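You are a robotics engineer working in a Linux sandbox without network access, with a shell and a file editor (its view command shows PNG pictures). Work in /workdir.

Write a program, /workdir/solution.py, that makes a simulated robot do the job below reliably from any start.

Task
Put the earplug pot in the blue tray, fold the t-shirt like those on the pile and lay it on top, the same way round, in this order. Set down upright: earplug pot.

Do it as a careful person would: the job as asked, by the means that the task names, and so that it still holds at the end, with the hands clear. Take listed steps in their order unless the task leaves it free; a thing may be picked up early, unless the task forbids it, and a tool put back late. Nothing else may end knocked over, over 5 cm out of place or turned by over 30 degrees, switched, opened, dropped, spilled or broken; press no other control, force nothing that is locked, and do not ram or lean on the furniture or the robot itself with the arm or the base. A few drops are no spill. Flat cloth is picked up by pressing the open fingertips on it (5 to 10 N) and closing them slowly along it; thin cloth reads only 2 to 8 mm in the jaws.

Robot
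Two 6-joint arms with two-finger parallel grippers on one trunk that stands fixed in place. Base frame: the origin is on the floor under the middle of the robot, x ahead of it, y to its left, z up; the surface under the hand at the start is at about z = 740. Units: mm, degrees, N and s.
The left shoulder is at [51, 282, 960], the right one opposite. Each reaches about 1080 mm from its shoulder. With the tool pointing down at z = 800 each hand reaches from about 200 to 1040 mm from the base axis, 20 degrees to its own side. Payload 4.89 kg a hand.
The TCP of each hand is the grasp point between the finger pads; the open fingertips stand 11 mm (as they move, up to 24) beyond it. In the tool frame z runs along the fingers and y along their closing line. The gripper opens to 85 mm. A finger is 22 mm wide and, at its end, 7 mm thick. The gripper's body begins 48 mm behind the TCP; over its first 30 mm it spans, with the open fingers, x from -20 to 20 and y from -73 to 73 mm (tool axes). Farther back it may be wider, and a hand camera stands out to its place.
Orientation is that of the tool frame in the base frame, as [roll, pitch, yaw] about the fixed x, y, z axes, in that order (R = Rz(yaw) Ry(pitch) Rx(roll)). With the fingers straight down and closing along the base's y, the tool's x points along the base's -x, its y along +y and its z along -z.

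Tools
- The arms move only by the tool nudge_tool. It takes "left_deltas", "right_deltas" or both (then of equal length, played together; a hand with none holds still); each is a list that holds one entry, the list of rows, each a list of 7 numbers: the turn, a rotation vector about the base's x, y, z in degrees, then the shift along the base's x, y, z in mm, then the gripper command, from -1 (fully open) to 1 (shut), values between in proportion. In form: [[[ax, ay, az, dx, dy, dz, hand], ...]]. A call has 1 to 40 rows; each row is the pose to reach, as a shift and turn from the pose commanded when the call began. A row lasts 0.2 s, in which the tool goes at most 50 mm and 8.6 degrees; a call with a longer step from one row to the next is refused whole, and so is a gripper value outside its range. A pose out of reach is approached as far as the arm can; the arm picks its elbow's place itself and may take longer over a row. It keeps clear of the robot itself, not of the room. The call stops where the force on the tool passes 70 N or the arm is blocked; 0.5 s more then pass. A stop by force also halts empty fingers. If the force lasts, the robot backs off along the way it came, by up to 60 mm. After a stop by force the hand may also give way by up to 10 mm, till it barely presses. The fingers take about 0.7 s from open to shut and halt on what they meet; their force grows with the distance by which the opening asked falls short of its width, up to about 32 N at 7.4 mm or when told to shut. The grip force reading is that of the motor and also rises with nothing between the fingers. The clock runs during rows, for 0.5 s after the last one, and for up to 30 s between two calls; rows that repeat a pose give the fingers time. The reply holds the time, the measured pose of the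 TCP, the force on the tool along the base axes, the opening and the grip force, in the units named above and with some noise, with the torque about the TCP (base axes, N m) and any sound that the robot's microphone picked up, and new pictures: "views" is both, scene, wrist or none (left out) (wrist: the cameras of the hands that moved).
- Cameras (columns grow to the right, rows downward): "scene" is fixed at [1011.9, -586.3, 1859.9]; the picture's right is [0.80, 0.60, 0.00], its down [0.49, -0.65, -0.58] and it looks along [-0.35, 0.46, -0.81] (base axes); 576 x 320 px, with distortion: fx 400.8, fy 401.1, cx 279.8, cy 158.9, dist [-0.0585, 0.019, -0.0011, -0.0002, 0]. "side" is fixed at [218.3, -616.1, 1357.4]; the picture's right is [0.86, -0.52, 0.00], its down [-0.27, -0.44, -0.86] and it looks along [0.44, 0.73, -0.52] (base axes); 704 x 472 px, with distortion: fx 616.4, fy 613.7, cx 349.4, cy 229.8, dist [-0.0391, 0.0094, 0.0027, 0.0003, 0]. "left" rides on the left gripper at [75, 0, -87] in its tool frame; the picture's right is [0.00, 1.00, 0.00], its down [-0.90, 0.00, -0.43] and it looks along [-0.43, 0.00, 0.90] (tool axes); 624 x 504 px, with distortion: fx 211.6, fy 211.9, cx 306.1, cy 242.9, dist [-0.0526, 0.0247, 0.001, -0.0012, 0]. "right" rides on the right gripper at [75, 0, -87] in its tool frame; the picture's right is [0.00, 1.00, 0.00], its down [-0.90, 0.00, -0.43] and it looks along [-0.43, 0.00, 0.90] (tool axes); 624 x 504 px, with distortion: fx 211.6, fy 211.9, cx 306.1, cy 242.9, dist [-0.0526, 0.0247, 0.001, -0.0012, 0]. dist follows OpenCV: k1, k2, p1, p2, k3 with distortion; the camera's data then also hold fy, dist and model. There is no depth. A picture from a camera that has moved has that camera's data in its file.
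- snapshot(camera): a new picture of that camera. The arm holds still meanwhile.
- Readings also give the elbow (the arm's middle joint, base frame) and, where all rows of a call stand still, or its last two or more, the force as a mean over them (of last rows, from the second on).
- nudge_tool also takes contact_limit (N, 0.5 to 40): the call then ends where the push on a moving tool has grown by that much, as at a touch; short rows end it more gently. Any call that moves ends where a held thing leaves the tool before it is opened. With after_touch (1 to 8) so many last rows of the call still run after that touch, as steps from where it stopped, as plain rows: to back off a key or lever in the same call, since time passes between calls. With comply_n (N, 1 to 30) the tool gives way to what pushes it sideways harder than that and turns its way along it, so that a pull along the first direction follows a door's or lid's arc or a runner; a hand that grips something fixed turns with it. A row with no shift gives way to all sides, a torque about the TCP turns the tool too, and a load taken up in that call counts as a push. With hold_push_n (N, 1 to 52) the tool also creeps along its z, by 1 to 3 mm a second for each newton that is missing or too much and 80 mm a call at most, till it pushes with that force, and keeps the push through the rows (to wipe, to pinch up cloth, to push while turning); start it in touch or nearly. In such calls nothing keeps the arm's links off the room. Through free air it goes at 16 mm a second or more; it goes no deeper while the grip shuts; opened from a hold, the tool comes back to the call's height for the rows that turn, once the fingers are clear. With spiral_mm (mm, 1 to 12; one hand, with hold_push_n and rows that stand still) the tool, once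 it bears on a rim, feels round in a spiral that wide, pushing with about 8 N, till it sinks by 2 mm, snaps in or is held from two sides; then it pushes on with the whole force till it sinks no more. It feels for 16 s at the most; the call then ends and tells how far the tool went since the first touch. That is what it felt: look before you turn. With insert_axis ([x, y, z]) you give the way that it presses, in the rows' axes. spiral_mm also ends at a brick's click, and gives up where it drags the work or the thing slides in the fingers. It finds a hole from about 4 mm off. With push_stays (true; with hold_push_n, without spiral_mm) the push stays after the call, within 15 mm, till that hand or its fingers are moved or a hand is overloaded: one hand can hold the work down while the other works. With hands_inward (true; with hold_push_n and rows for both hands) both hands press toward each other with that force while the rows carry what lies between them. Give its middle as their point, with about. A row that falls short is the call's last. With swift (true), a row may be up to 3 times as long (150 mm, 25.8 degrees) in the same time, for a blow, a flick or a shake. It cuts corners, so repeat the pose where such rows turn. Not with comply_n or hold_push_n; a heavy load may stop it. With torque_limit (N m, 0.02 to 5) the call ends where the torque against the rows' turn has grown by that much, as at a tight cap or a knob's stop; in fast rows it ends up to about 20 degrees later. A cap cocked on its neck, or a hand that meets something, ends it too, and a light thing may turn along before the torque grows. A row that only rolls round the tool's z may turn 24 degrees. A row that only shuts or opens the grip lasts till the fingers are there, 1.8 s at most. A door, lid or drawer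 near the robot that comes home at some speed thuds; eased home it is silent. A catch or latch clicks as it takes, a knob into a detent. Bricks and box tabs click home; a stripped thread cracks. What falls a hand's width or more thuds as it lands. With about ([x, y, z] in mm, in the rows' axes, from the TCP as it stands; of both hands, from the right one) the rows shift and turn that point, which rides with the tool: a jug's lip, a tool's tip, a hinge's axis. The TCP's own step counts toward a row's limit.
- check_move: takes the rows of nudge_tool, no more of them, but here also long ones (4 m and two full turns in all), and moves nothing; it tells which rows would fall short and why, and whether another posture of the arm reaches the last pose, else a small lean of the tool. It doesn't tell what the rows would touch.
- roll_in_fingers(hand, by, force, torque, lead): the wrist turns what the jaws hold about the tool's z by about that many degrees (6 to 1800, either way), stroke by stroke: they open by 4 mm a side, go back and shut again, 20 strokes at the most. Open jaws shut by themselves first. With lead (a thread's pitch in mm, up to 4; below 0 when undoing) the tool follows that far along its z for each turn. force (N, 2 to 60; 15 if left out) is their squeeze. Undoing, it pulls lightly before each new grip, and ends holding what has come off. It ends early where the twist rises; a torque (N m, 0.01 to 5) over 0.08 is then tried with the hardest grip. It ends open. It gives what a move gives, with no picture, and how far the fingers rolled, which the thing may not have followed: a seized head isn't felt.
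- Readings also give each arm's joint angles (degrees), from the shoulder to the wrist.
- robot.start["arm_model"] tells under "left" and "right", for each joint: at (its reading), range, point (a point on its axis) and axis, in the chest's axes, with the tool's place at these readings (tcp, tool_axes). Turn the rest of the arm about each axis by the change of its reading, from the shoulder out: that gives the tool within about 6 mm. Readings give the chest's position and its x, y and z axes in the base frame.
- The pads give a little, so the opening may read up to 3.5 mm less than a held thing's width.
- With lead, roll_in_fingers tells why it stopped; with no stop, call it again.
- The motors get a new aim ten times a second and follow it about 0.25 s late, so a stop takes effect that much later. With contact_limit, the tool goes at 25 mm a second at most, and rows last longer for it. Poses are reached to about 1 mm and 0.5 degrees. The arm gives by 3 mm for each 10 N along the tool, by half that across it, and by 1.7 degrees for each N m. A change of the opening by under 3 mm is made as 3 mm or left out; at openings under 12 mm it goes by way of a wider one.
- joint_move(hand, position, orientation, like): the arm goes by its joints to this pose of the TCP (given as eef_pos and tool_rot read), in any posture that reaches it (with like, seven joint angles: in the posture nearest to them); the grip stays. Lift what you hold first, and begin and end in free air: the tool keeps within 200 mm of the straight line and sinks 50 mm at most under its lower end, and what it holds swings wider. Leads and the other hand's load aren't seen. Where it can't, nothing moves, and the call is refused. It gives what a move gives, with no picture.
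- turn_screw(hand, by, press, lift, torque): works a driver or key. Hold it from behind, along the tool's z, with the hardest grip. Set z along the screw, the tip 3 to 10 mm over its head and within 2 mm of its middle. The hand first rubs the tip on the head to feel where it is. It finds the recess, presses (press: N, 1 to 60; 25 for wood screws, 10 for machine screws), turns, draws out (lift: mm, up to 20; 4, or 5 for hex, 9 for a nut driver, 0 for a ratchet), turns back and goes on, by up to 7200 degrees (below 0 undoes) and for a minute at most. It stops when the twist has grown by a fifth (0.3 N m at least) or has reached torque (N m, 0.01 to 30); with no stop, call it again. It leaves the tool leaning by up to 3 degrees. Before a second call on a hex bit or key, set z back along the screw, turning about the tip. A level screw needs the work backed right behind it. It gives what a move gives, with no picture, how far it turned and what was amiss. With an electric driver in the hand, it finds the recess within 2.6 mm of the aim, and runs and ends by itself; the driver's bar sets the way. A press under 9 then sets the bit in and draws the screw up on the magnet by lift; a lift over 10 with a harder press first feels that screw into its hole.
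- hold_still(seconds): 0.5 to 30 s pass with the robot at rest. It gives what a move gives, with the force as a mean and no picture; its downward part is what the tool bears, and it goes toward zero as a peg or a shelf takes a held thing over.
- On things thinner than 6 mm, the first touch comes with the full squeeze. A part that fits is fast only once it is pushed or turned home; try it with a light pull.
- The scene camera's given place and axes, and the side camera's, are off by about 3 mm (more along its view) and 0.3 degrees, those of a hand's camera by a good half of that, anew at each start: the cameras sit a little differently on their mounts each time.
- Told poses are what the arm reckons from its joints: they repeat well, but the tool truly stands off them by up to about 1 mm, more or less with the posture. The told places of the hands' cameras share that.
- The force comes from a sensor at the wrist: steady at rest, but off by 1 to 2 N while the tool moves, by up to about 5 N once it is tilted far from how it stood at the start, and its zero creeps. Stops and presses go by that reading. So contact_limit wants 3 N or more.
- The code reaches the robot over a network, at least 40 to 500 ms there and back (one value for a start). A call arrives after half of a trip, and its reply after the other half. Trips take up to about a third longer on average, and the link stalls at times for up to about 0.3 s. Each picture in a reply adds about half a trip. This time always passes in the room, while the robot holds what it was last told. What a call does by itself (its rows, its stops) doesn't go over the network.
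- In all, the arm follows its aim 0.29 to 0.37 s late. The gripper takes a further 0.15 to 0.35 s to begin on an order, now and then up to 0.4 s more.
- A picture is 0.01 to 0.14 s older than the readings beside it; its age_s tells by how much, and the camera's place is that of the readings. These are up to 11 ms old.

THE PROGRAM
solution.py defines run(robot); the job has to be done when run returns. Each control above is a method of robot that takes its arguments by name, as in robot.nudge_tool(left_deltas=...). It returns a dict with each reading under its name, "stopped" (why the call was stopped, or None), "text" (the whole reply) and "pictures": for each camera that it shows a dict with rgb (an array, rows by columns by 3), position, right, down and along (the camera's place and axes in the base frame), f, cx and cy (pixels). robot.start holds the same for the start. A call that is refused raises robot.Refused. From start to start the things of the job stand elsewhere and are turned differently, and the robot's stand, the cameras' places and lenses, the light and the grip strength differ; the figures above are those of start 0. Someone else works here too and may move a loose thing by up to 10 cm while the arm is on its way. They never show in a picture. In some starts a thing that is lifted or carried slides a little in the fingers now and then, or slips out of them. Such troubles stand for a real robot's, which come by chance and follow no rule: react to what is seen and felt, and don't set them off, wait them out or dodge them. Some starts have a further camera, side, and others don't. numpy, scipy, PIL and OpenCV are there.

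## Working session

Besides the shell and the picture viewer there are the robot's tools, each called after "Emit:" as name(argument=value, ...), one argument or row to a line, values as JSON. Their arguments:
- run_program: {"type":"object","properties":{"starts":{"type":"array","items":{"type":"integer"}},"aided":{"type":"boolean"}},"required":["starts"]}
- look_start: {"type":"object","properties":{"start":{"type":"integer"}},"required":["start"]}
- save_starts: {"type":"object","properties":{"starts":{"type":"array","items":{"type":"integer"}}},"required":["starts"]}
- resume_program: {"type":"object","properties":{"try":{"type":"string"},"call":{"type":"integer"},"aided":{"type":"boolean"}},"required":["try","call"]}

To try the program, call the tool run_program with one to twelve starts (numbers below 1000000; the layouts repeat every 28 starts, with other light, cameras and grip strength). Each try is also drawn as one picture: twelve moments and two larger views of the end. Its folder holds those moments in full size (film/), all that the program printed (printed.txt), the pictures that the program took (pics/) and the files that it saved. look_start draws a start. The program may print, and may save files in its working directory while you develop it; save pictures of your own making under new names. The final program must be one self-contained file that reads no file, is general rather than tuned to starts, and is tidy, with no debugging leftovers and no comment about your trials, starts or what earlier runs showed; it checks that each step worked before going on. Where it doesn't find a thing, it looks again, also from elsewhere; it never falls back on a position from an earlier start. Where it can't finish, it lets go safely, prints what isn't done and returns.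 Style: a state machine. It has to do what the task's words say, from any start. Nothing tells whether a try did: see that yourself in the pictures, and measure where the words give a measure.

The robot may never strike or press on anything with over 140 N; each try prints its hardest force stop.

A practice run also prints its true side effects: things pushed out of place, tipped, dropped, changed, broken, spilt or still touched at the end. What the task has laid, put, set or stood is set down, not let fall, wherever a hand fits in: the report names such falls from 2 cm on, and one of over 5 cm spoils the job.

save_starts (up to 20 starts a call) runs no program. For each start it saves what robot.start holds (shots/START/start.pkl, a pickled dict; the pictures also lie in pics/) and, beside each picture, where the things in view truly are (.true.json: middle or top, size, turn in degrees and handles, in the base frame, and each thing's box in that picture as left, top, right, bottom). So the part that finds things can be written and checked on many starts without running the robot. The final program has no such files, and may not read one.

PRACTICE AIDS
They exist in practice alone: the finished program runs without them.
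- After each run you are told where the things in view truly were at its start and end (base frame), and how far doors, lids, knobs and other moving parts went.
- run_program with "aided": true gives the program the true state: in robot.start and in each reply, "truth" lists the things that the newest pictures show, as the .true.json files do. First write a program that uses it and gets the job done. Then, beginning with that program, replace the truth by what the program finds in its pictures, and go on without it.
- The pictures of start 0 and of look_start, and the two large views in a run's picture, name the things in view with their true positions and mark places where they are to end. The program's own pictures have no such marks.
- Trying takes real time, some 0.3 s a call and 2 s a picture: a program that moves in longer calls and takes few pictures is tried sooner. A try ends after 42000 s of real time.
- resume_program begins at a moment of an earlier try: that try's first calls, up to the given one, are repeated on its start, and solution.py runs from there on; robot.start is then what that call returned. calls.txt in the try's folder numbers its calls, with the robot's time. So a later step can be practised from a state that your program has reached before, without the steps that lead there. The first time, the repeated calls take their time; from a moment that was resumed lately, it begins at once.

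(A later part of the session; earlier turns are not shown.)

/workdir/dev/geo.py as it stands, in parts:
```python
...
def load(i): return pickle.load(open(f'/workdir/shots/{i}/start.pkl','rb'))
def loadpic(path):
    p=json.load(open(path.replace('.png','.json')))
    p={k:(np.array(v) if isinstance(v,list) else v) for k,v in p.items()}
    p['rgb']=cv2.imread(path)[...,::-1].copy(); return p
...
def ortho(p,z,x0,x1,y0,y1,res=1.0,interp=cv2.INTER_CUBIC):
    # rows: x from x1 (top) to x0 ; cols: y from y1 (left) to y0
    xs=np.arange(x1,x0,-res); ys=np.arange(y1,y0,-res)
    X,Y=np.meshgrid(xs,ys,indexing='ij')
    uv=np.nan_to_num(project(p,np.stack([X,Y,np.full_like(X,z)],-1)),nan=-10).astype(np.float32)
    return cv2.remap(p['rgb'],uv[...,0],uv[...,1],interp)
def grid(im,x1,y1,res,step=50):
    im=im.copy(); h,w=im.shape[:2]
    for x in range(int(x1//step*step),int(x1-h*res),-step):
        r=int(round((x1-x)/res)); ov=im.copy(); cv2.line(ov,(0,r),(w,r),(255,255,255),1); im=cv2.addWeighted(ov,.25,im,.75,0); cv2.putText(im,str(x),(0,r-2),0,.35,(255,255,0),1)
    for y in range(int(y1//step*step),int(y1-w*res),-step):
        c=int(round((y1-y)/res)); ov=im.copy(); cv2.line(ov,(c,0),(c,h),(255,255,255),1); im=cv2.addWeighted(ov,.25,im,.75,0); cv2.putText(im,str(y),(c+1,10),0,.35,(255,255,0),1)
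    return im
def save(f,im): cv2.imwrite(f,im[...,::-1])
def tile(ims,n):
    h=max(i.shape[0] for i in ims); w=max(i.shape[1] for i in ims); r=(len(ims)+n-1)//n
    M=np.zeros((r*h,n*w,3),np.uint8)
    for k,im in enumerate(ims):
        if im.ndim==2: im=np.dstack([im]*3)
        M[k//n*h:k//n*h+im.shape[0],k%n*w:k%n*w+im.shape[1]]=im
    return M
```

View /workdir/dev/o.png

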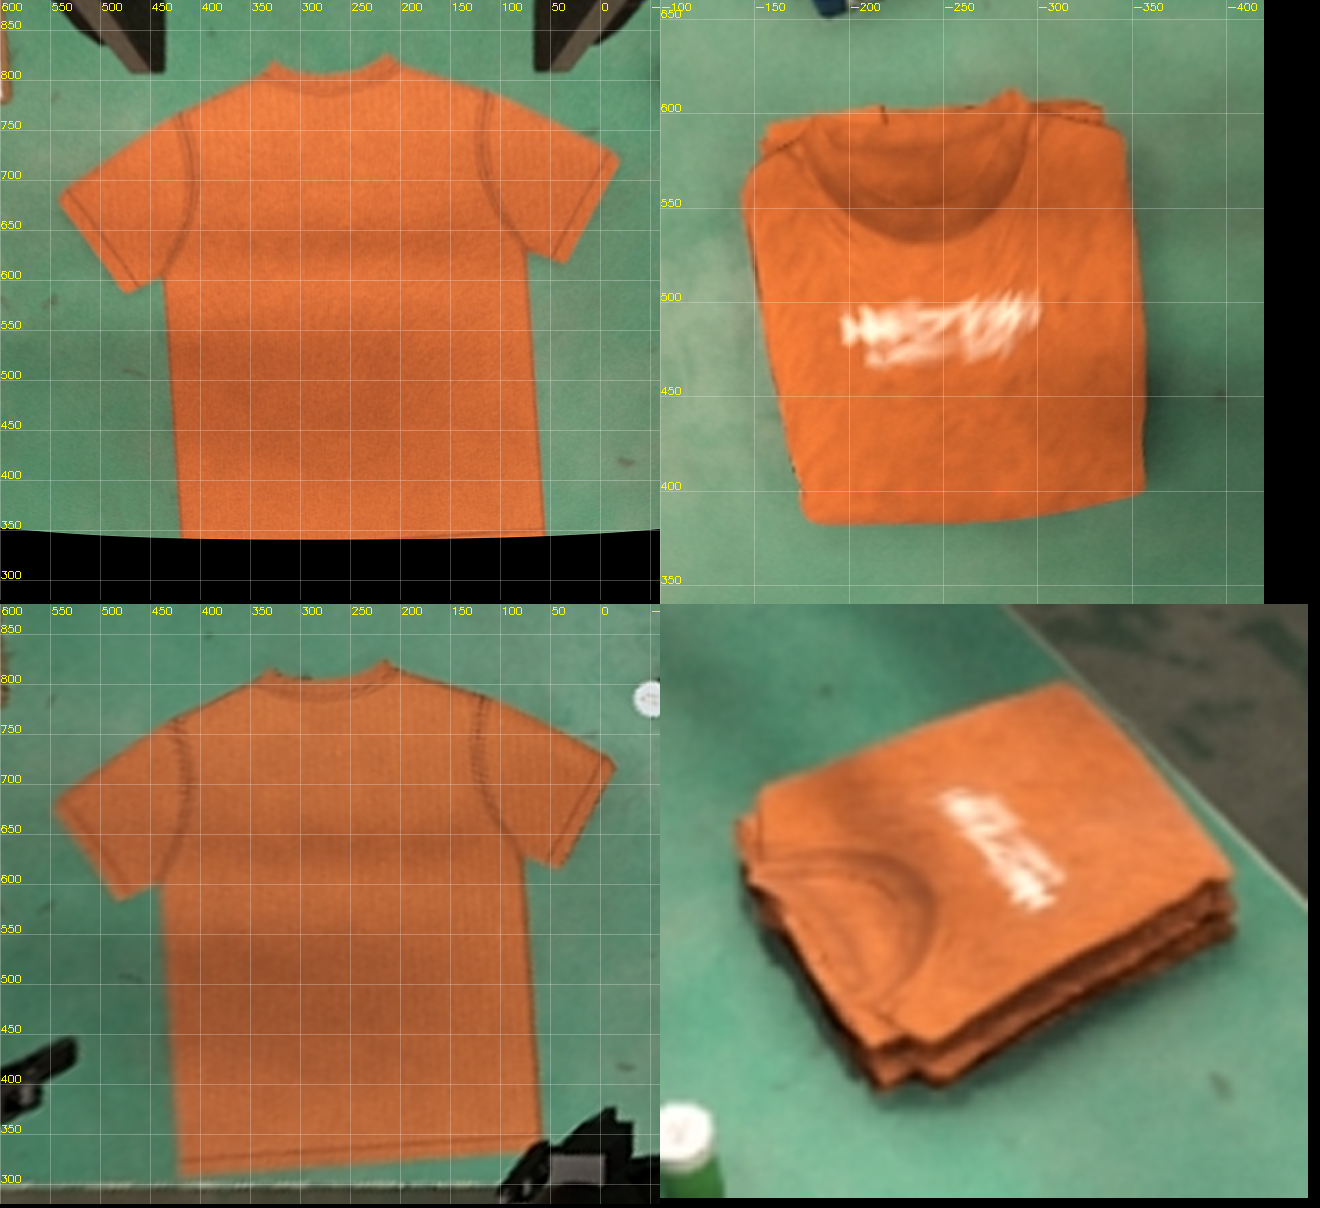

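View /workdir/dev/m2.png

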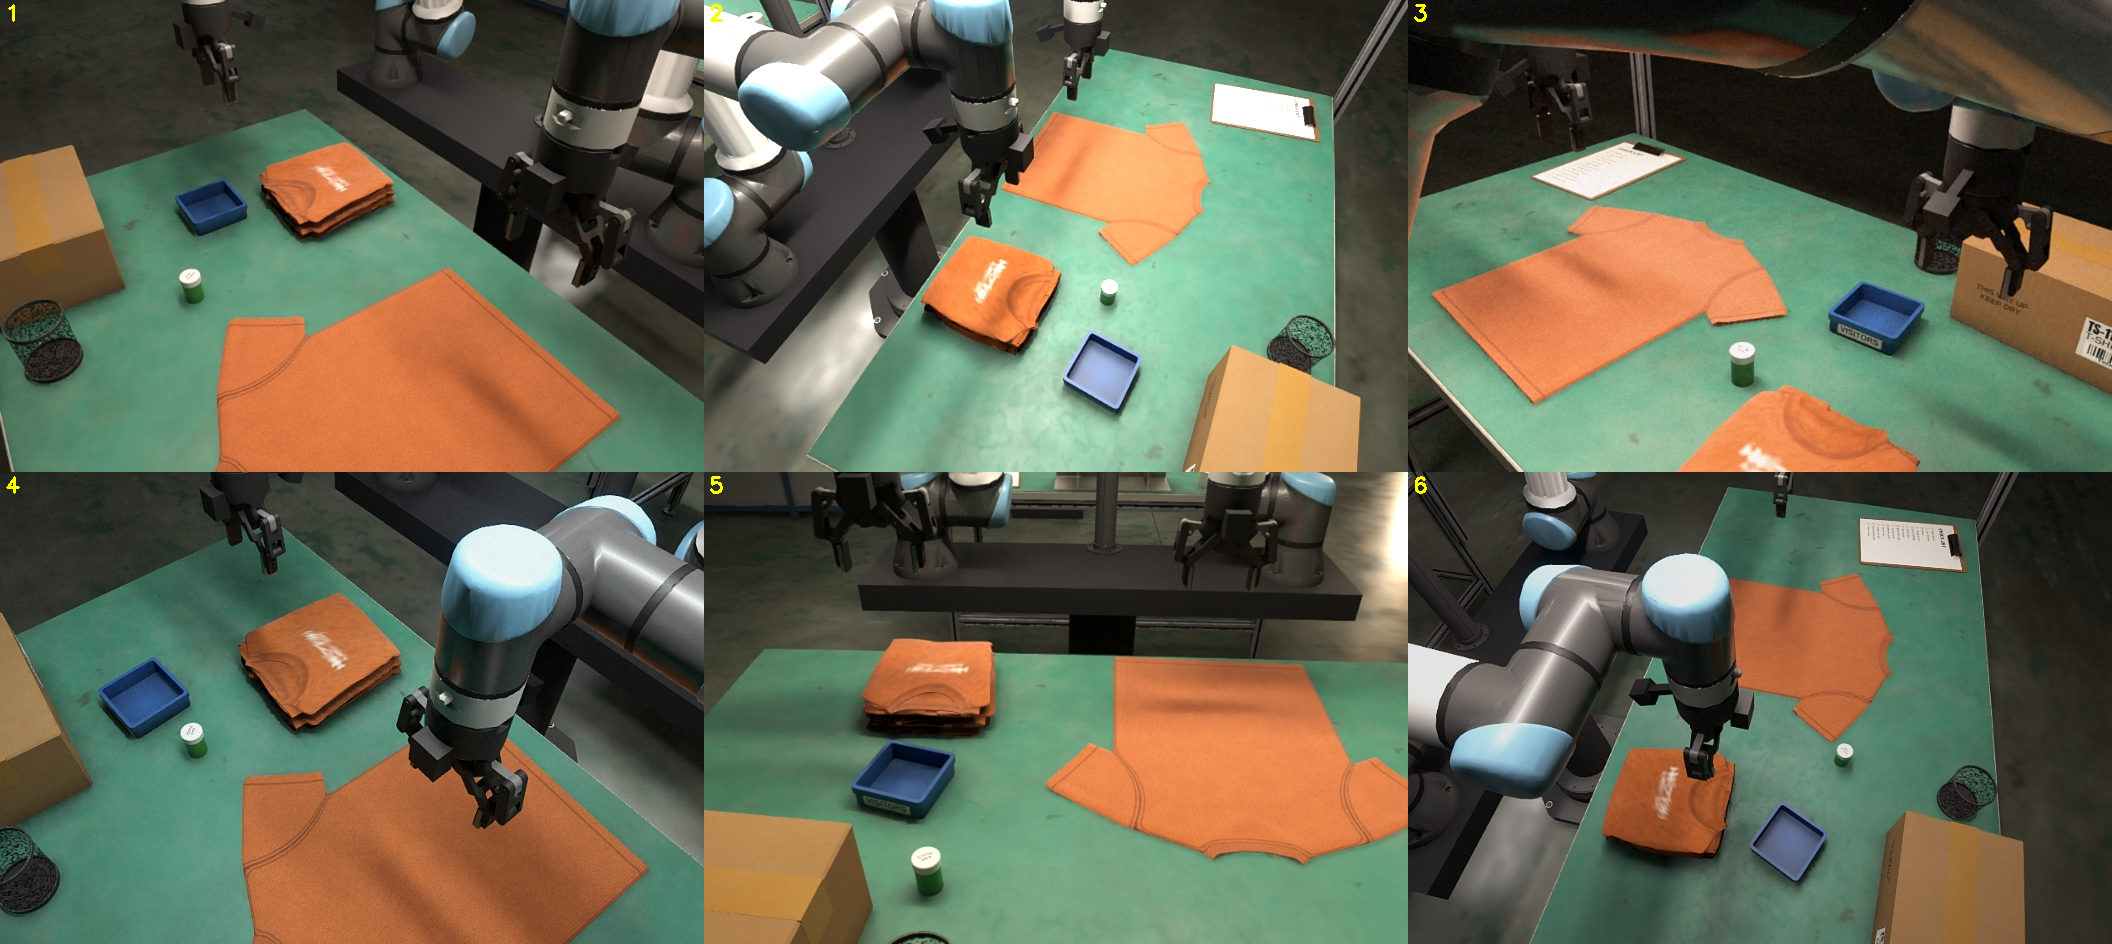

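```bash
cd /workdir/dev; cat > lib0.py <<'E'
import numpy as np, cv2, time
from scipy.spatial.transform import Rotation as Rot, Slerp
HANDS=('left','right')
def down(yaw=0.0, lean=(0,0)):
    R=Rot.from_euler('z',yaw,degrees=True)*Rot.from_euler('xyz',[180,0,180],degrees=True)
    l=np.array(lean,float); a=np.linalg.norm(l)
    if a>1e-6: R=Rot.from_rotvec(np.radians([l[1],-l[0],0]))*R
    return R
def gcmd(w): return float(np.clip(1-2*w/85.,-1,1))
class Bot:
    def __init__(s,robot):
        s.r=robot; s.last=robot.start; s.w={h:(s.last[h+'_grip_width'] if s.last[h+'_grip_width']>12 else 0) for h in HANDS}; s.n=0
    def pos(s,h): return np.array(s.last[h+'_eef_pos'],float)
    def rot(s,h): return Rot.from_euler('xyz',s.last[h+'_tool_rot'],degrees=True)
    def show(s,tag,hs=HANDS):
        L=s.last
        print(f"[{s.n}] t={L['time']:.1f} {tag}:",' | '.join(f"{h[0]} {np.round(s.pos(h),1).tolist()} F{L[h+'_wrist_force']} w{L[h+'_grip_width']} g{L[h+'_grasp_force']}" for h in hs), L['stopped'] or '')
    def go(s,speed=150,turn=35,views=None,tag='',minrows=1,**kw):
        """kw: left/right = list of (pos,rot,width) waypoints (None keeps)"""
        ways={h:kw.pop(h) for h in HANDS if h in kw}
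        cur={h:(s.pos(h),s.rot(h),s.w[h]) for h in ways}
        rows={h:[] for h in ways}
        for k in range(max(len(w) for w in ways.values())):
            nxt={}; n=minrows
            for h,w in ways.items():
                p,R,g=w[min(k,len(w)-1)]
                nxt[h]=(cur[h][0] if p is None else np.array(p,float),cur[h][1] if R is None else R,cur[h][2] if g is None else g)
                n=max(n,int(np.ceil(np.linalg.norm(nxt[h][0]-cur[h][0])/(speed*.2)-1e-6)),int(np.ceil(np.degrees((nxt[h][1]*cur[h][1].inv()).magnitude())/(turn*.2)-1e-6)))
            for h in ways:
                rv=(nxt[h][1]*cur[h][1].inv()).as_rotvec()
                for i in range(1,n+1):
                    t=i/n
                    rows[h].append((cur[h][0]*(1-t)+nxt[h][0]*t,Rot.from_rotvec(rv*t)*cur[h][1],cur[h][2]*(1-t)+nxt[h][2]*t))
            cur=nxt
        N=len(next(iter(rows.values())))
        base={h:(s.pos(h),s.rot(h)) for h in ways}
        for a in range(0,N,40):
            args=dict(kw)
            for h in ways:
                p0,R0=base[h]
                args[h+'_deltas']=[[[*map(float,np.degrees((R*R0.inv()).as_rotvec())),*map(float,p-p0),gcmd(g)] for p,R,g in rows[h][a:a+40]]]
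                base[h]=rows[h][a:a+40][-1][:2]; s.w[h]=rows[h][a:a+40][-1][2]
            if views and a+40>=N: args['views']=views
            s.last=s.r.nudge_tool(**args); s.n+=1
            if s.last['stopped']: break
        s.show(tag,list(ways))
        return s.last
    def snap(s,cam):
        r=s.r.snapshot(camera=cam); s.n+=1
        return r['pictures'][cam]
def thing(truth,name):
    if isinstance(truth,dict): truth=truth['things']
    return [t for t in truth if t['name']==name]
E
cat > e1.py <<'E'
def run(robot):
    b=Bot(robot)
    print(robot.start.keys())
    sh=thing(robot.start['truth'],'small t-shirt')[0]
    c=np.array(sh['own_corners'],float)[:,:2]; o=(c[0]+c[1])/2; ev=(c[1]-c[0]); ev/=np.linalg.norm(ev); eu=np.array([ev[1],-ev[0]])
    yaw=np.degrees(np.arctan2(eu[1],eu[0]))
    P=lambda u,v,z: np.array([*(o+u*eu+v*ev),z])
    t0=time.time()
    # right hand watches
    b.go(left=[(P(340,205,790),down(yaw),45)],right=[((640,120,860),down(90,(0,35)),85)],speed=230,tag='above')
    print(b.last['text'], time.time()-t0)
    b.go(left=[(P(340,205,740),None,None)],contact_limit=4,speed=25,tag='touch',views='both')
    print(b.last['text'], time.time()-t0)
    b.go(left=[(None,None,None)],minrows=4,hold_push_n=7,tag='press')
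    print(b.last['text'], time.time()-t0)
    b.go(left=[(None,None,0)],minrows=12,hold_push_n=7,tag='close',views='wrist')
    print(b.last['text'], time.time()-t0)
    b.snap('right')
    b.go(left=[(P(340,200,800),None,0)],speed=80,tag='lift',views='both')
    b.snap('right')
    b.go(left=[(P(340,150,845),None,0),(P(340,107,850),None,0)],right=[((640,-20,900),None,None)],speed=100,tag='arc',views='both')
    b.go(left=[(P(340,50,830),None,0),(P(340,0,775),None,0)],speed=100,tag='arc2',views='both')
    b.snap('right')
    b.go(left=[(None,None,40)],minrows=4,tag='open')
    b.go(left=[(P(340,0,850),None,40),(P(260,0,1050),None,85)],speed=200,tag='up',views='both')
    b.snap('right')
    print(b.last['truth'], time.time()-t0)
E
cat lib0.py e1.py > ../solution.py
```

```text
(no output)
```

Emit:
run_program(
  starts=[0],
  aided=true,
)

```text
start 0: the program ran to its end; ended at 25 s after 13 calls; force stops 0; side effects: none; picture: runs/002_start0/film.png
truly, at the start (base frame, mm): earplug pot middle [800.0, -77.0, 766.0], turned -107.0 degrees; tray top [749.0, -209.0, 744.0], turned -67.0 degrees; small t-shirt middle [587.0, 254.0, 742.0], its own corners (two of the hem, then the upper outer ends) [[340.0, 55.0, 742.0], [316.0, 419.0, 742.0], [695.0, 537.0, 743.0], [732.0, -11.0, 743.0]], the middle of its top edge [810.0, 270.0, 742.0], 100% lying open; folded t-shirt middle [497.0, -256.0, 792.0], turned -84.0 degrees; folded t-shirt middle [504.0, -244.0, 771.0], turned -83.0 degrees; folded t-shirt middle [499.0, -253.0, 750.0], turned -85.0 degrees; blue tray middle [749.0, -209.0, 757.0], turned -67.0 degrees
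truly, at the end (base frame, mm): earplug pot middle [800.0, -77.0, 766.0], turned -107.0 degrees; tray top [749.0, -209.0, 744.0], turned -67.0 degrees; small t-shirt middle [597.0, 236.0, 745.0], its own corners (two of the hem, then the upper outer ends) [[350.0, 67.0, 742.0], [380.0, 427.0, 748.0], [706.0, 323.0, 751.0], [740.0, 10.0, 741.0]], the middle of its top edge [811.0, 291.0, 742.0], 78% lying open; blue tray middle [749.0, -209.0, 757.0], turned -67.0 degrees; folded t-shirt middle [497.0, -256.0, 792.0], turned -84.0 degrees; folded t-shirt middle [504.0, -244.0, 771.0], turned -83.0 degrees; folded t-shirt middle [499.0, -253.0, 750.0], turned -85.0 degrees; pen pot middle [1050.0, -100.0, 789.0], turned -90.0 degrees
left_wrist_force: [0.7, -0.2, 6.8]
left_mean force: [0.06, -0.2, 7.67]
left_ft_torque: [0.04, 0.0, 0.02]
left_grip_width: 3.5
left_grasp_force: 21.1
left_joint angles: [-17.2, 33.5, 0.0, 108.0, 142.0, 89.9, -13.5]
left_elbow: [286.0, 483.0, 1314.1]
right_eef_pos: [640.0, 119.9, 860.0]
right_tool_rot: [179.9, 35.0, -90.0]
right_wrist_force: [-0.6, -1.2, -1.0]
right_mean force: [-0.71, -1.23, -1.02]
right_ft_torque: [0.21, -0.04, -0.03]
right_grip_width: 85.0
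right_grasp_force: 0.1
right_joint angles: [23.7, 42.7, 0.0, 85.4, 143.7, 58.3, -61.9]
right_elbow: [321.0, -297.7, 1273.1]
left joints allow a turn about the tool's z of: [160.0, -180.0]
chest position: [-0.2, 0.0, 959.9]
chest axes: [[1.0, 0.0, 0.0001], [0.0, 1.0, 0.0001], [-0.0001, -0.0001, 1.0]] 185.30013465881348
[6] t=13.1 lift: l [653.5, 458.8, 796.9] F[0.1, -0.3, 0.0] w3.5 g22.0 
[8] t=16.5 arc: l [660.3, 366.4, 850.2] F[-0.2, -0.4, 0.2] w3.5 g21.0 | r [640.5, -19.6, 900.1] F[-0.7, -0.4, -0.6] w85.0 g0.0 
[9] t=19.2 arc2: l [667.2, 259.3, 774.7] F[-0.1, 0.1, 1.0] w3.5 g21.8 
[11] t=21.9 open: l [667.1, 259.4, 774.9] F[-0.2, -0.1, 0.6] w40.2 g0.2 
[12] t=24.4 up: l [586.5, 254.6, 1049.9] F[-0.4, 0.0, -0.4] w85.0 g0.1 
[{'name': 'earplug pot', 'centre': [800.0, -77.0, 766.0], 'size': [34.0, 34.0, 52.0], 'yaw': -107.0, 'tilt': 0, 'foot_top_z': [740.0, 792.0]}, {'name': 'tray', 'top': [749.0, -209.0, 744.0], 'size': [92.0, 92.0], 'yaw': -67.0}, {'name': 'small t-shirt', 'centre': [597.0, 236.0, 745.0], 'corners': [[822.0, 349.0, 742.0], [380.0, 427.0, 748.0], [350.0, 67.0, 742.0], [730.0, 2.0, 742.0]], 'top_z': 776.0, 'own_corners': [[350.0, 67.0, 742.0], [380.0, 427.0, 748.0], [706.0, 323.0, 751.0], [740.0, 10.0, 741.0]], 'lies_open': 0.78, 'neck': [811.0, 291.0, 742.0]}, {'name': 'blue tray', 'centre': [749.0, -209.0, 757.0], 'size': [108.0, 108.0, 35.0], 'yaw': -67.0, 'tilt': 0, 'foot_top_z': [740.0, 775.0]}, {'name': 'folded t-shirt', 'centre': [497.0, -256.0, 792.0], 'size': [215.0, 244.0, 21.0], 'yaw': -84.0, 'tilt': 0, 'foot_top_z': [781.0, 802.0]}, {'name': 'folded t-shirt', 'centre': [504.0, -244.0, 771.0], 'size': [215.0, 244.0, 21.0], 'yaw': -83.0, 'tilt': 0, 'foot_top_z': [759.0, 783.0]}, {'name': 'folded t-shirt', 'centre': [499.0, -253.0, 750.0], 'size':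 [215.0, 244.0, 21.0], 'yaw': -85.0, 'tilt': 0, 'foot_top_z': [738.0, 762.0]}, {'name': 'pen pot', 'centre': [1050.0, -100.0, 789.0], 'size': [80.0, 80.0, 98.0], 'yaw': -90.0, 'tilt': 0, 'foot_top_z': [740.0, 838.0]}] 561.1955001354218
```

```bash
cd /workdir; ls -R runs/002_start0; cat runs/002_start0/calls.txt | cut -c1-200; grep -v "joint\|elbow\|chest\|torque" runs/002_start0/printed.txt | cut -c1-300 | head -70
```

```text
runs/002_start0:
calls.txt
film
film.png
pics
printed.txt
solution.py

runs/002_start0/film:
00_0s.png
01_6s.png
02_6s.png
03_11s.png
04_13s.png
05_13s.png
06_17s.png
07_17s.png
08_19s.png
09_24s.png
10_24s.png
11_25s.png

runs/002_start0/pics:
000_left.json
000_left.png
000_right.json
000_right.png
000_scene.json
000_scene.png
000_side.json
000_side.png
002_left.json
002_left.png
002_scene.json
002_scene.png
004_left.json
004_left.png
006_right.json
006_right.png
007_left.json
007_left.png
007_scene.json
007_scene.png
008_right.json
008_right.png
009_left.json
009_left.png
009_right.json
009_right.png
009_scene.json
009_scene.png
010_left.json
010_left.png
010_scene.json
010_scene.png
011_right.json
011_right.png
013_left.json
013_left.png
013_scene.json
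013_scene.png
014_right.json
014_right.png
1 3.5 s nudge_tool
2 5.9 s nudge_tool
3 7.7 s nudge_tool
4 11.3 s nudge_tool
5 11.6 s snapshot
6 13.1 s nudge_tool
7 13.4 s snapshot
8 16.5 s nudge_tool
9 19.2 s nudge_tool
10 19.6 s snapshot
11 21.9 s nudge_tool
12 24.4 s nudge_tool
13 24.8 s snapshot
[1] t=3.5 above: l [654.2, 463.7, 790.4] F[0.1, -0.1, 0.3] w44.8 g0.1 | r [640.1, 120.5, 859.9] F[-1.0, -0.8, -0.2] w85.0 g0.1 
time: 3.5
left_eef_pos: [654.2, 463.7, 790.4]
left_tool_rot: [-179.8, 0.0, -176.3]
left_wrist_force: [0.1, -0.1, 0.3]
left_grip_width: 44.8
left_grasp_force: 0.1
right_eef_pos: [640.1, 120.5, 859.9]
right_tool_rot: [179.9, 34.9, -89.8]
right_wrist_force: [-1.0, -0.8, -0.2]
right_grip_width: 85.0
right_grasp_force: 0.1
[2] t=5.9 touch: l [654.3, 464.0, 764.6] F[0.4, -0.5, 2.2] w44.8 g0.3 stopped in row 8 (left hand): the force on the tool changed by as much as was asked; the commanded pose now lies on the row's line, as far along as the tool got
time: 5.9
left_eef_pos: [654.3, 464.0, 764.6]
left_tool_rot: [-179.9, 0.0, -176.3]
left_wrist_force: [0.4, -0.5, 2.2]
left_grip_width: 44.8
left_grasp_force: 0.3
right_eef_pos: [640.1, 119.9, 859.9]
right_tool_rot: [179.9, 35.0, -90.0]
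right_wrist_force: [-0.7, -1.1, -1.2]
right_grip_width: 85.0
right_grasp_force: 0.1
stopped in row 8 (left hand): the force on the tool changed by as much as was asked; the commanded pose now lies on the row's line, as far along as the tool got 41.33602046966553
[3] t=7.7 press: l [654.1, 463.8, 764.1] F[-0.5, -0.4, 7.4] w45.1 g0.8 
time: 7.7
left_eef_pos: [654.1, 463.8, 764.1]
left_tool_rot: [180.0, 0.1, -176.3]
left_wrist_force: [-0.5, -0.4, 7.4]
left_mean force: [-0.06, -0.21, 5.95]
left_grip_width: 45.1
left_grasp_force: 0.8
right_eef_pos: [640.0, 119.8, 860.0]
right_tool_rot: [179.9, 35.0, -90.0]
right_wrist_force: [-0.8, -1.2, -1.3]
right_mean force: [-0.67, -1.22, -1.01]
right_grip_width: 85.0
right_grasp_force: 0.0
[4] t=11.3 close: l [654.1, 463.7, 766.4] F[0.7, -0.2, 6.8] w3.5 g21.1 
time: 11.3
left_eef_pos: [654.1, 463.7, 766.4]
left_tool_rot: [180.0, 0.5, -176.2]
left_wrist_force: [0.7, -0.2, 6.8]
left_mean force: [0.06, -0.2, 7.67]
left_grip_width: 3.5
left_grasp_force: 21.1
right_eef_pos: [640.0, 119.9, 860.0]
right_tool_rot: [179.9, 35.0, -90.0]
right_wrist_force: [-0.6, -1.2, -1.0]
right_mean force: [-0.71, -1.23, -1.02]
right_grip_width: 85.0
right_grasp_force: 0.1
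[6] t=13.1 lift: l [653.5, 458.8, 796.9] F[0.1, -0.3, 0.0] w3.5 g22.0 
[8] t=16.5 arc: l [660.3, 366.4, 850.2] F[-0.2, -0.4, 0.2] w3.5 g21.0 | r [640.5, -19.6, 900.1] F[-0.7, -0.4, -0.6] w85.0 g0.0 
[9] t=19.2 arc2: l [667.2, 259.3, 774.7] F[-0.1, 0.1, 1.0] w3.5 g21.8 
[11] t=21.9 open: l [667.1, 259.4, 774.9] F[-0.2, -0.1, 0.6] w40.2 g0.2 
[12] t=24.4 up: l [586.5, 254.6, 1049.9] F[-0.4, 0.0, -0.4] w85.0 g0.1 
[{'name': 'earplug pot', 'centre': [800.0, -77.0, 766.0], 'size': [34.0, 34.0, 52.0], 'yaw': -107.0, 'tilt': 0, 'foot_top_z': [740.0, 792.0]}, {'name': 'tray', 'top': [749.0, -209.0, 744.0], 'size': [92.0, 92.0], 'yaw': -67.0}, {'name': 'small t-shirt', 'centre': [597.0, 236.0, 745.0], 'corners': [[
```

View /workdir/runs/002_start0/film.png

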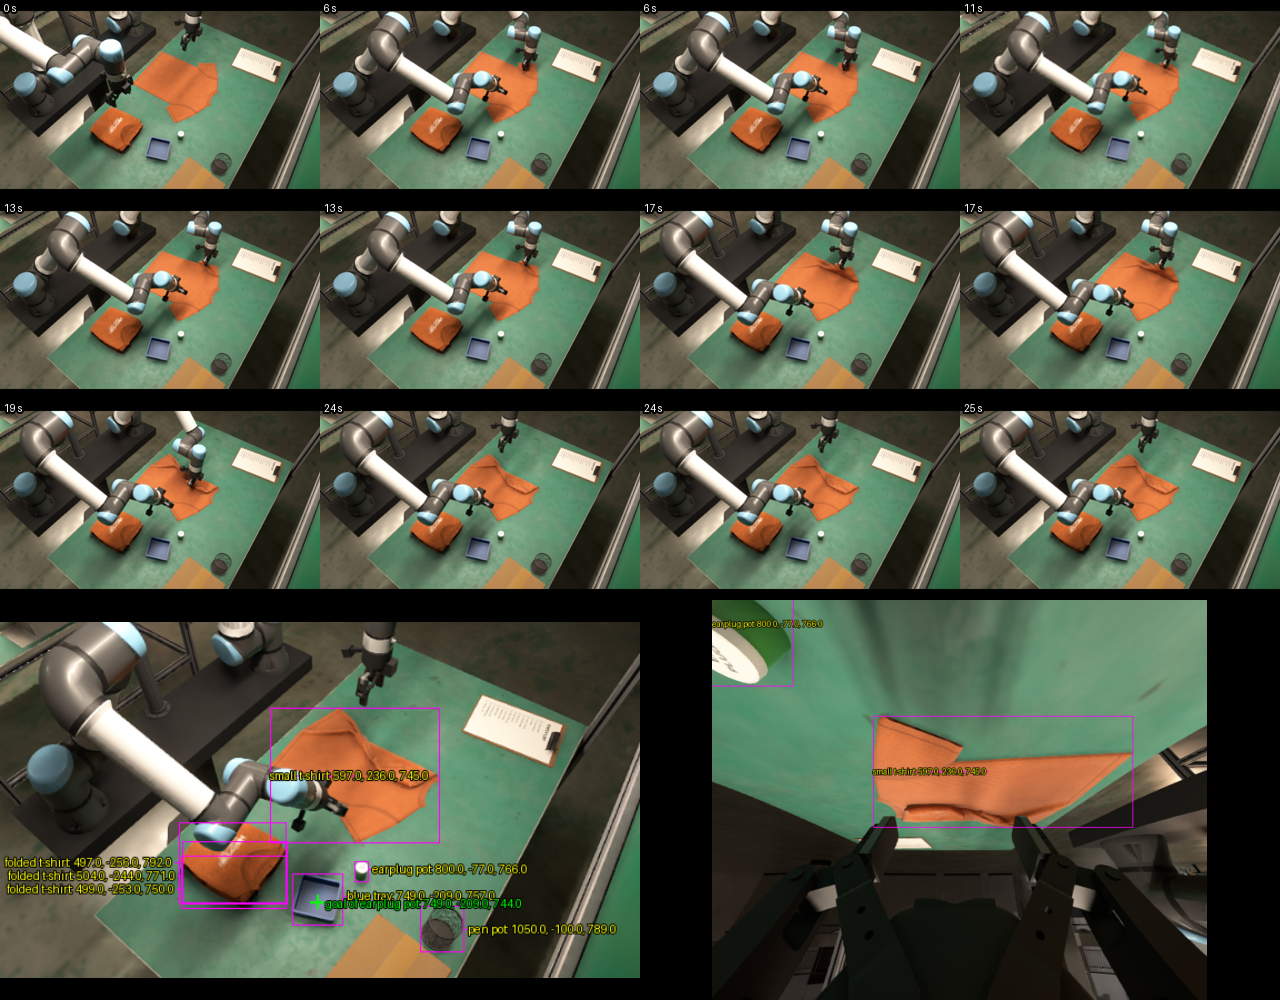

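```bash
cd /workdir/dev; python3 - <<'E'
from geo import *
R='../runs/002_start0/pics/'
ims=[loadpic(R+f+'.png')['rgb'] for f in ['004_left','007_left','009_left','010_left','013_left']]
ims.append(grid(ortho(loadpic(R+'013_scene.png'),745,290,880,-40,580,1.2),880,580,1.2))
for f in ['008_right','009_right','011_right']:
    ims.append(cv2.resize(loadpic(R+f+'.png')['rgb'][150:402,156:468],None,fx=2,fy=2,interpolation=cv2.INTER_CUBIC)[::-1,::-1])
save('o.png',tile(ims,3))
E
```

```text
(no output)
```

View /workdir/dev/o.png

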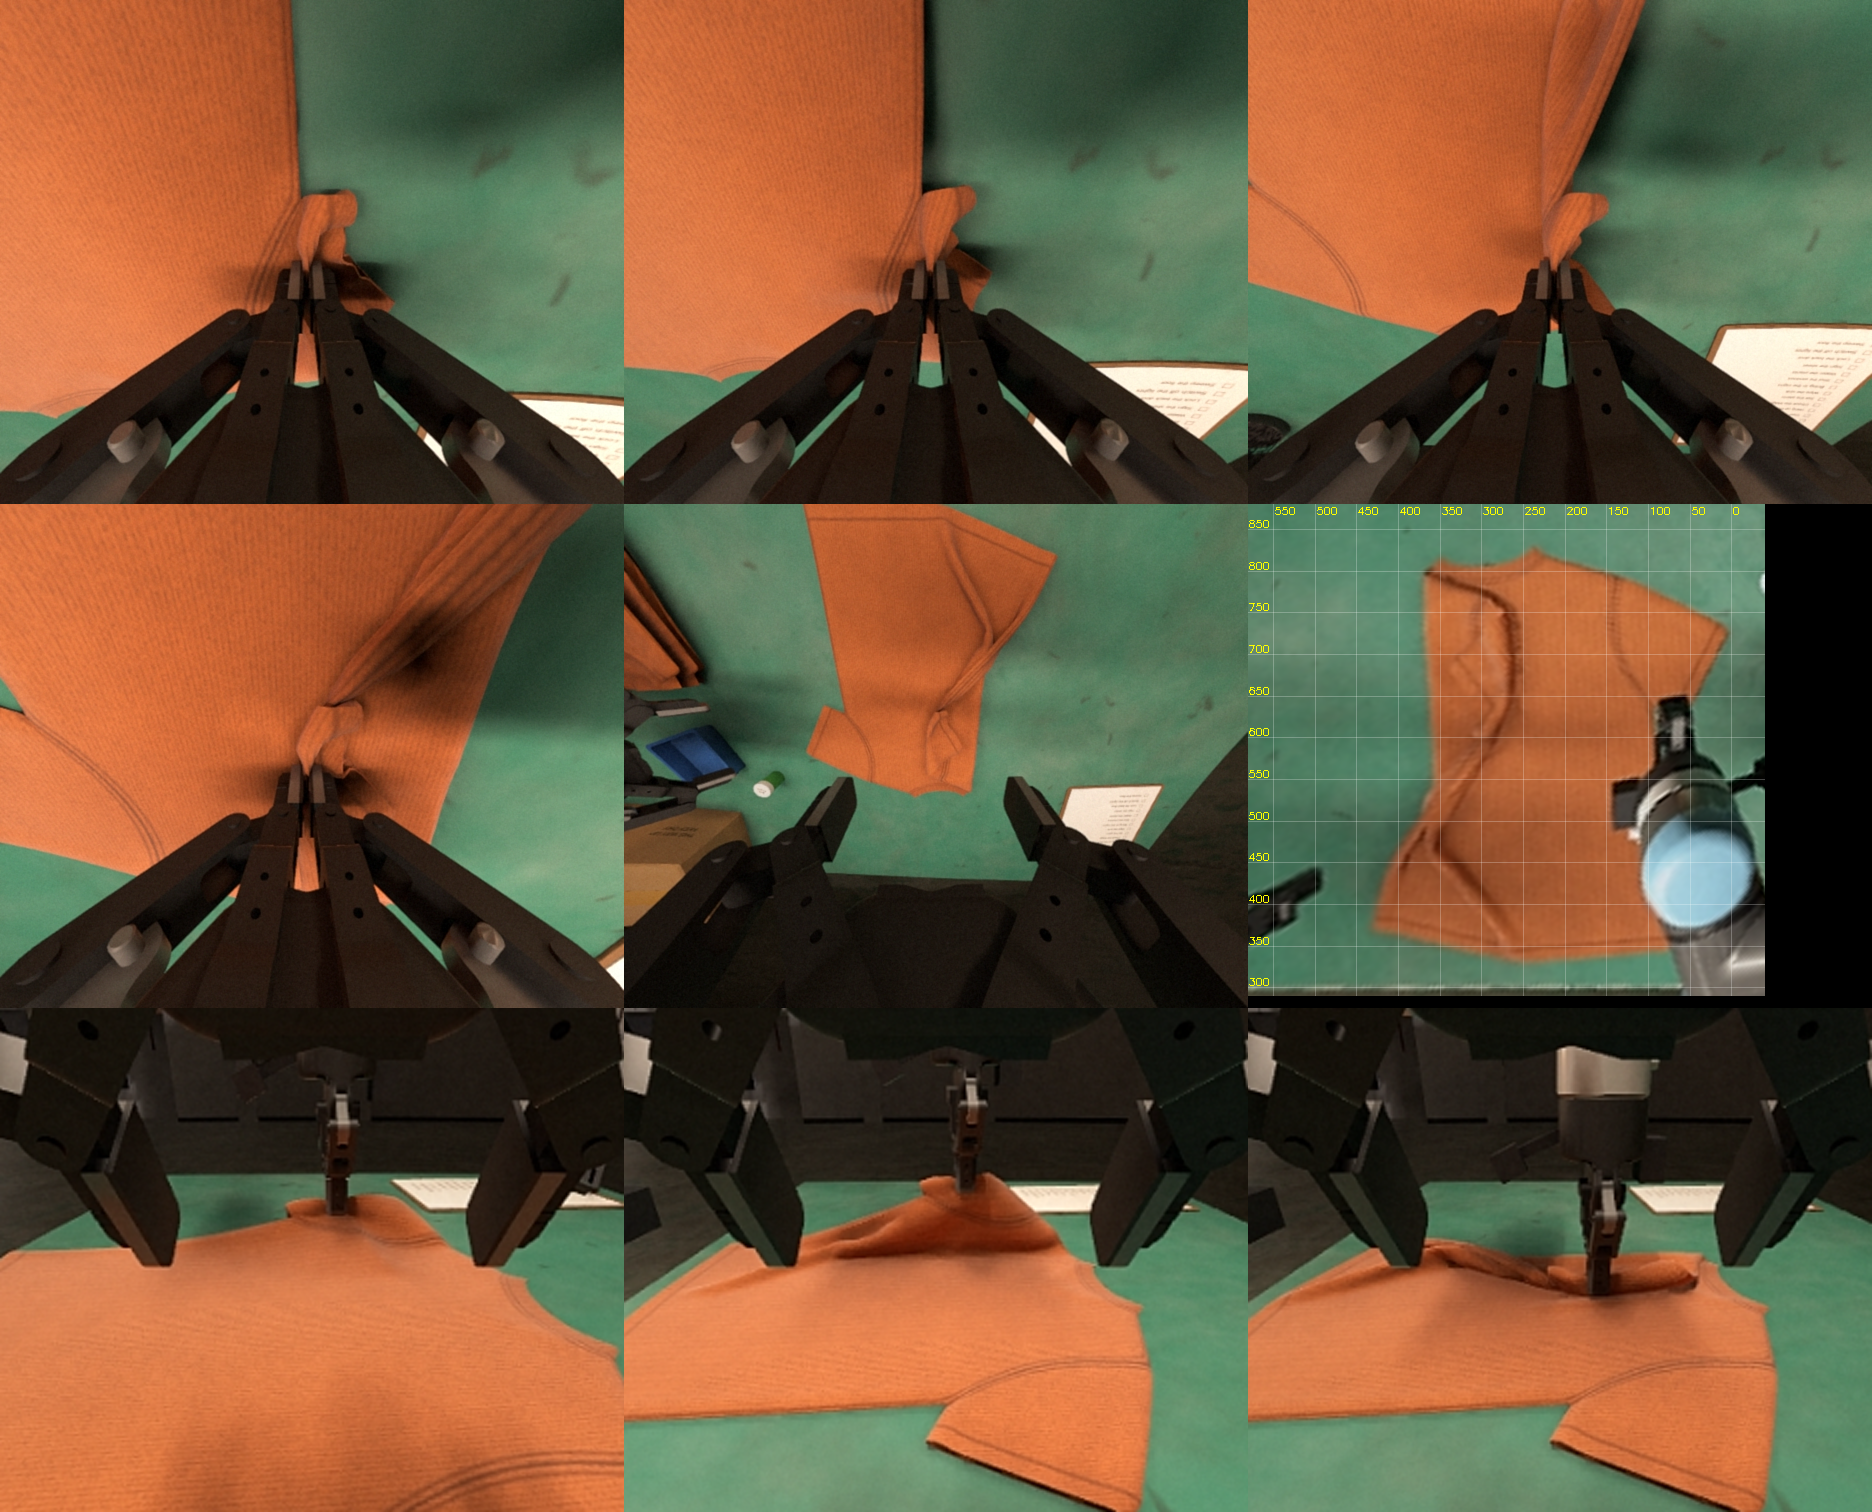

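```bash
cd /workdir/dev; which gcc cc g++ clang; python3 - <<'E'
from geo import *
ims=[]
for i in range(1,13):
    d=load(i)
    print(i,d['left_eef_pos'],d['left_tool_rot'],d['right_eef_pos'],d['right_tool_rot'],d['pictures']['left']['rgb'].shape,d['pictures']['left']['f'],d['pictures']['left']['cy'],d['chest position'])
    for c in ('right','left'):
        im=cv2.resize(d['pictures'][c]['rgb'],None,fx=.5,fy=.5,interpolation=cv2.INTER_AREA); cv2.putText(im,f'{i}{c[0]}',(5,240),0,.6,(255,255,0),2); ims.append(im)
save('o.png',tile(ims,6))
E
```

```text
1 [543.0, 434.9, 1028.1] [180.0, 0.0, 180.0] [654.4, -177.1, 1015.7] [-180.0, -0.1, -180.0] (504, 624, 3) 211.6 242.9 [-0.0, -0.1, 959.9]
2 [535.6, 166.3, 1016.8] [-180.0, 0.1, 180.0] [562.1, -257.9, 1079.7] [-180.0, 0.0, 179.9] (504, 624, 3) 211.6 242.9 [0.0, 0.1, 960.1]
3 [636.6, 279.1, 1001.5] [-180.0, 0.0, 180.0] [725.8, -344.9, 975.0] [-179.8, 0.1, -180.0] (504, 624, 3) 211.6 242.9 [0.2, 0.1, 959.9]
4 [675.7, 294.7, 1005.6] [-180.0, 0.0, -180.0] [614.1, -170.8, 997.0] [179.9, 0.0, 180.0] (504, 624, 3) 211.6 242.9 [-0.0, -0.1, 960.0]
5 [540.2, 149.5, 980.1] [-180.0, 0.0, -180.0] [683.3, -312.4, 1058.6] [179.9, 0.1, 180.0] (504, 624, 3) 211.6 242.9 [0.3, 0.1, 959.9]
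6 [628.7, 334.4, 1052.5] [-180.0, 0.0, -180.0] [642.0, -278.2, 1074.9] [-180.0, 0.0, 180.0] (504, 624, 3) 211.6 242.9 [-0.1, 0.0, 960.0]
7 [537.0, 161.5, 1069.5] [-180.0, 0.1, 180.0] [688.7, -340.4, 1037.0] [-180.0, 0.0, -180.0] (504, 624, 3) 211.6 242.9 [-0.2, 0.1, 959.9]
8 [590.2, 306.0, 1081.3] [-180.0, 0.0, -180.0] [538.1, -157.2, 1019.3] [-180.0, 0.0, 179.9] (504, 624, 3) 211.6 242.9 [0.0, -0.0, 960.1]
9 [693.2, 327.2, 989.9] [-180.0, 0.0, 180.0] [539.7, -150.2, 994.7] [-180.0, -0.1, 180.0] (504, 624, 3) 211.6 242.9 [0.2, 0.2, 960.0]
10 [581.0, 249.4, 1046.7] [180.0, 0.0, 180.0] [530.9, -181.8, 975.5] [179.9, 0.1, -180.0] (504, 624, 3) 211.6 242.9 [0.0, -0.1, 960.1]
11 [506.7, 239.6, 1071.3] [-180.0, 0.0, 179.9] [589.4, -225.0, 1009.7] [-180.0, 0.0, 180.0] (504, 624, 3) 211.6 242.9 [0.1, -0.1, 959.8]
12 [697.2, 377.2, 1017.0] [180.0, 0.0, 180.0] [687.1, -306.1, 1003.9] [-180.0, 0.0, 180.0] (504, 624, 3) 211.6 242.9 [-0.2, -0.1, 960.0]which: no gcc in (/usr/local/sbin:/usr/local/bin:/usr/sbin:/usr/bin:/sbin:/bin)
which: no cc in (/usr/local/sbin:/usr/local/bin:/usr/sbin:/usr/bin:/sbin:/bin)
which: no g++ in (/usr/local/sbin:/usr/local/bin:/usr/sbin:/usr/bin:/sbin:/bin)
which: no clang in (/usr/local/sbin:/usr/local/bin:/usr/sbin:/usr/bin:/sbin:/bin)
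```

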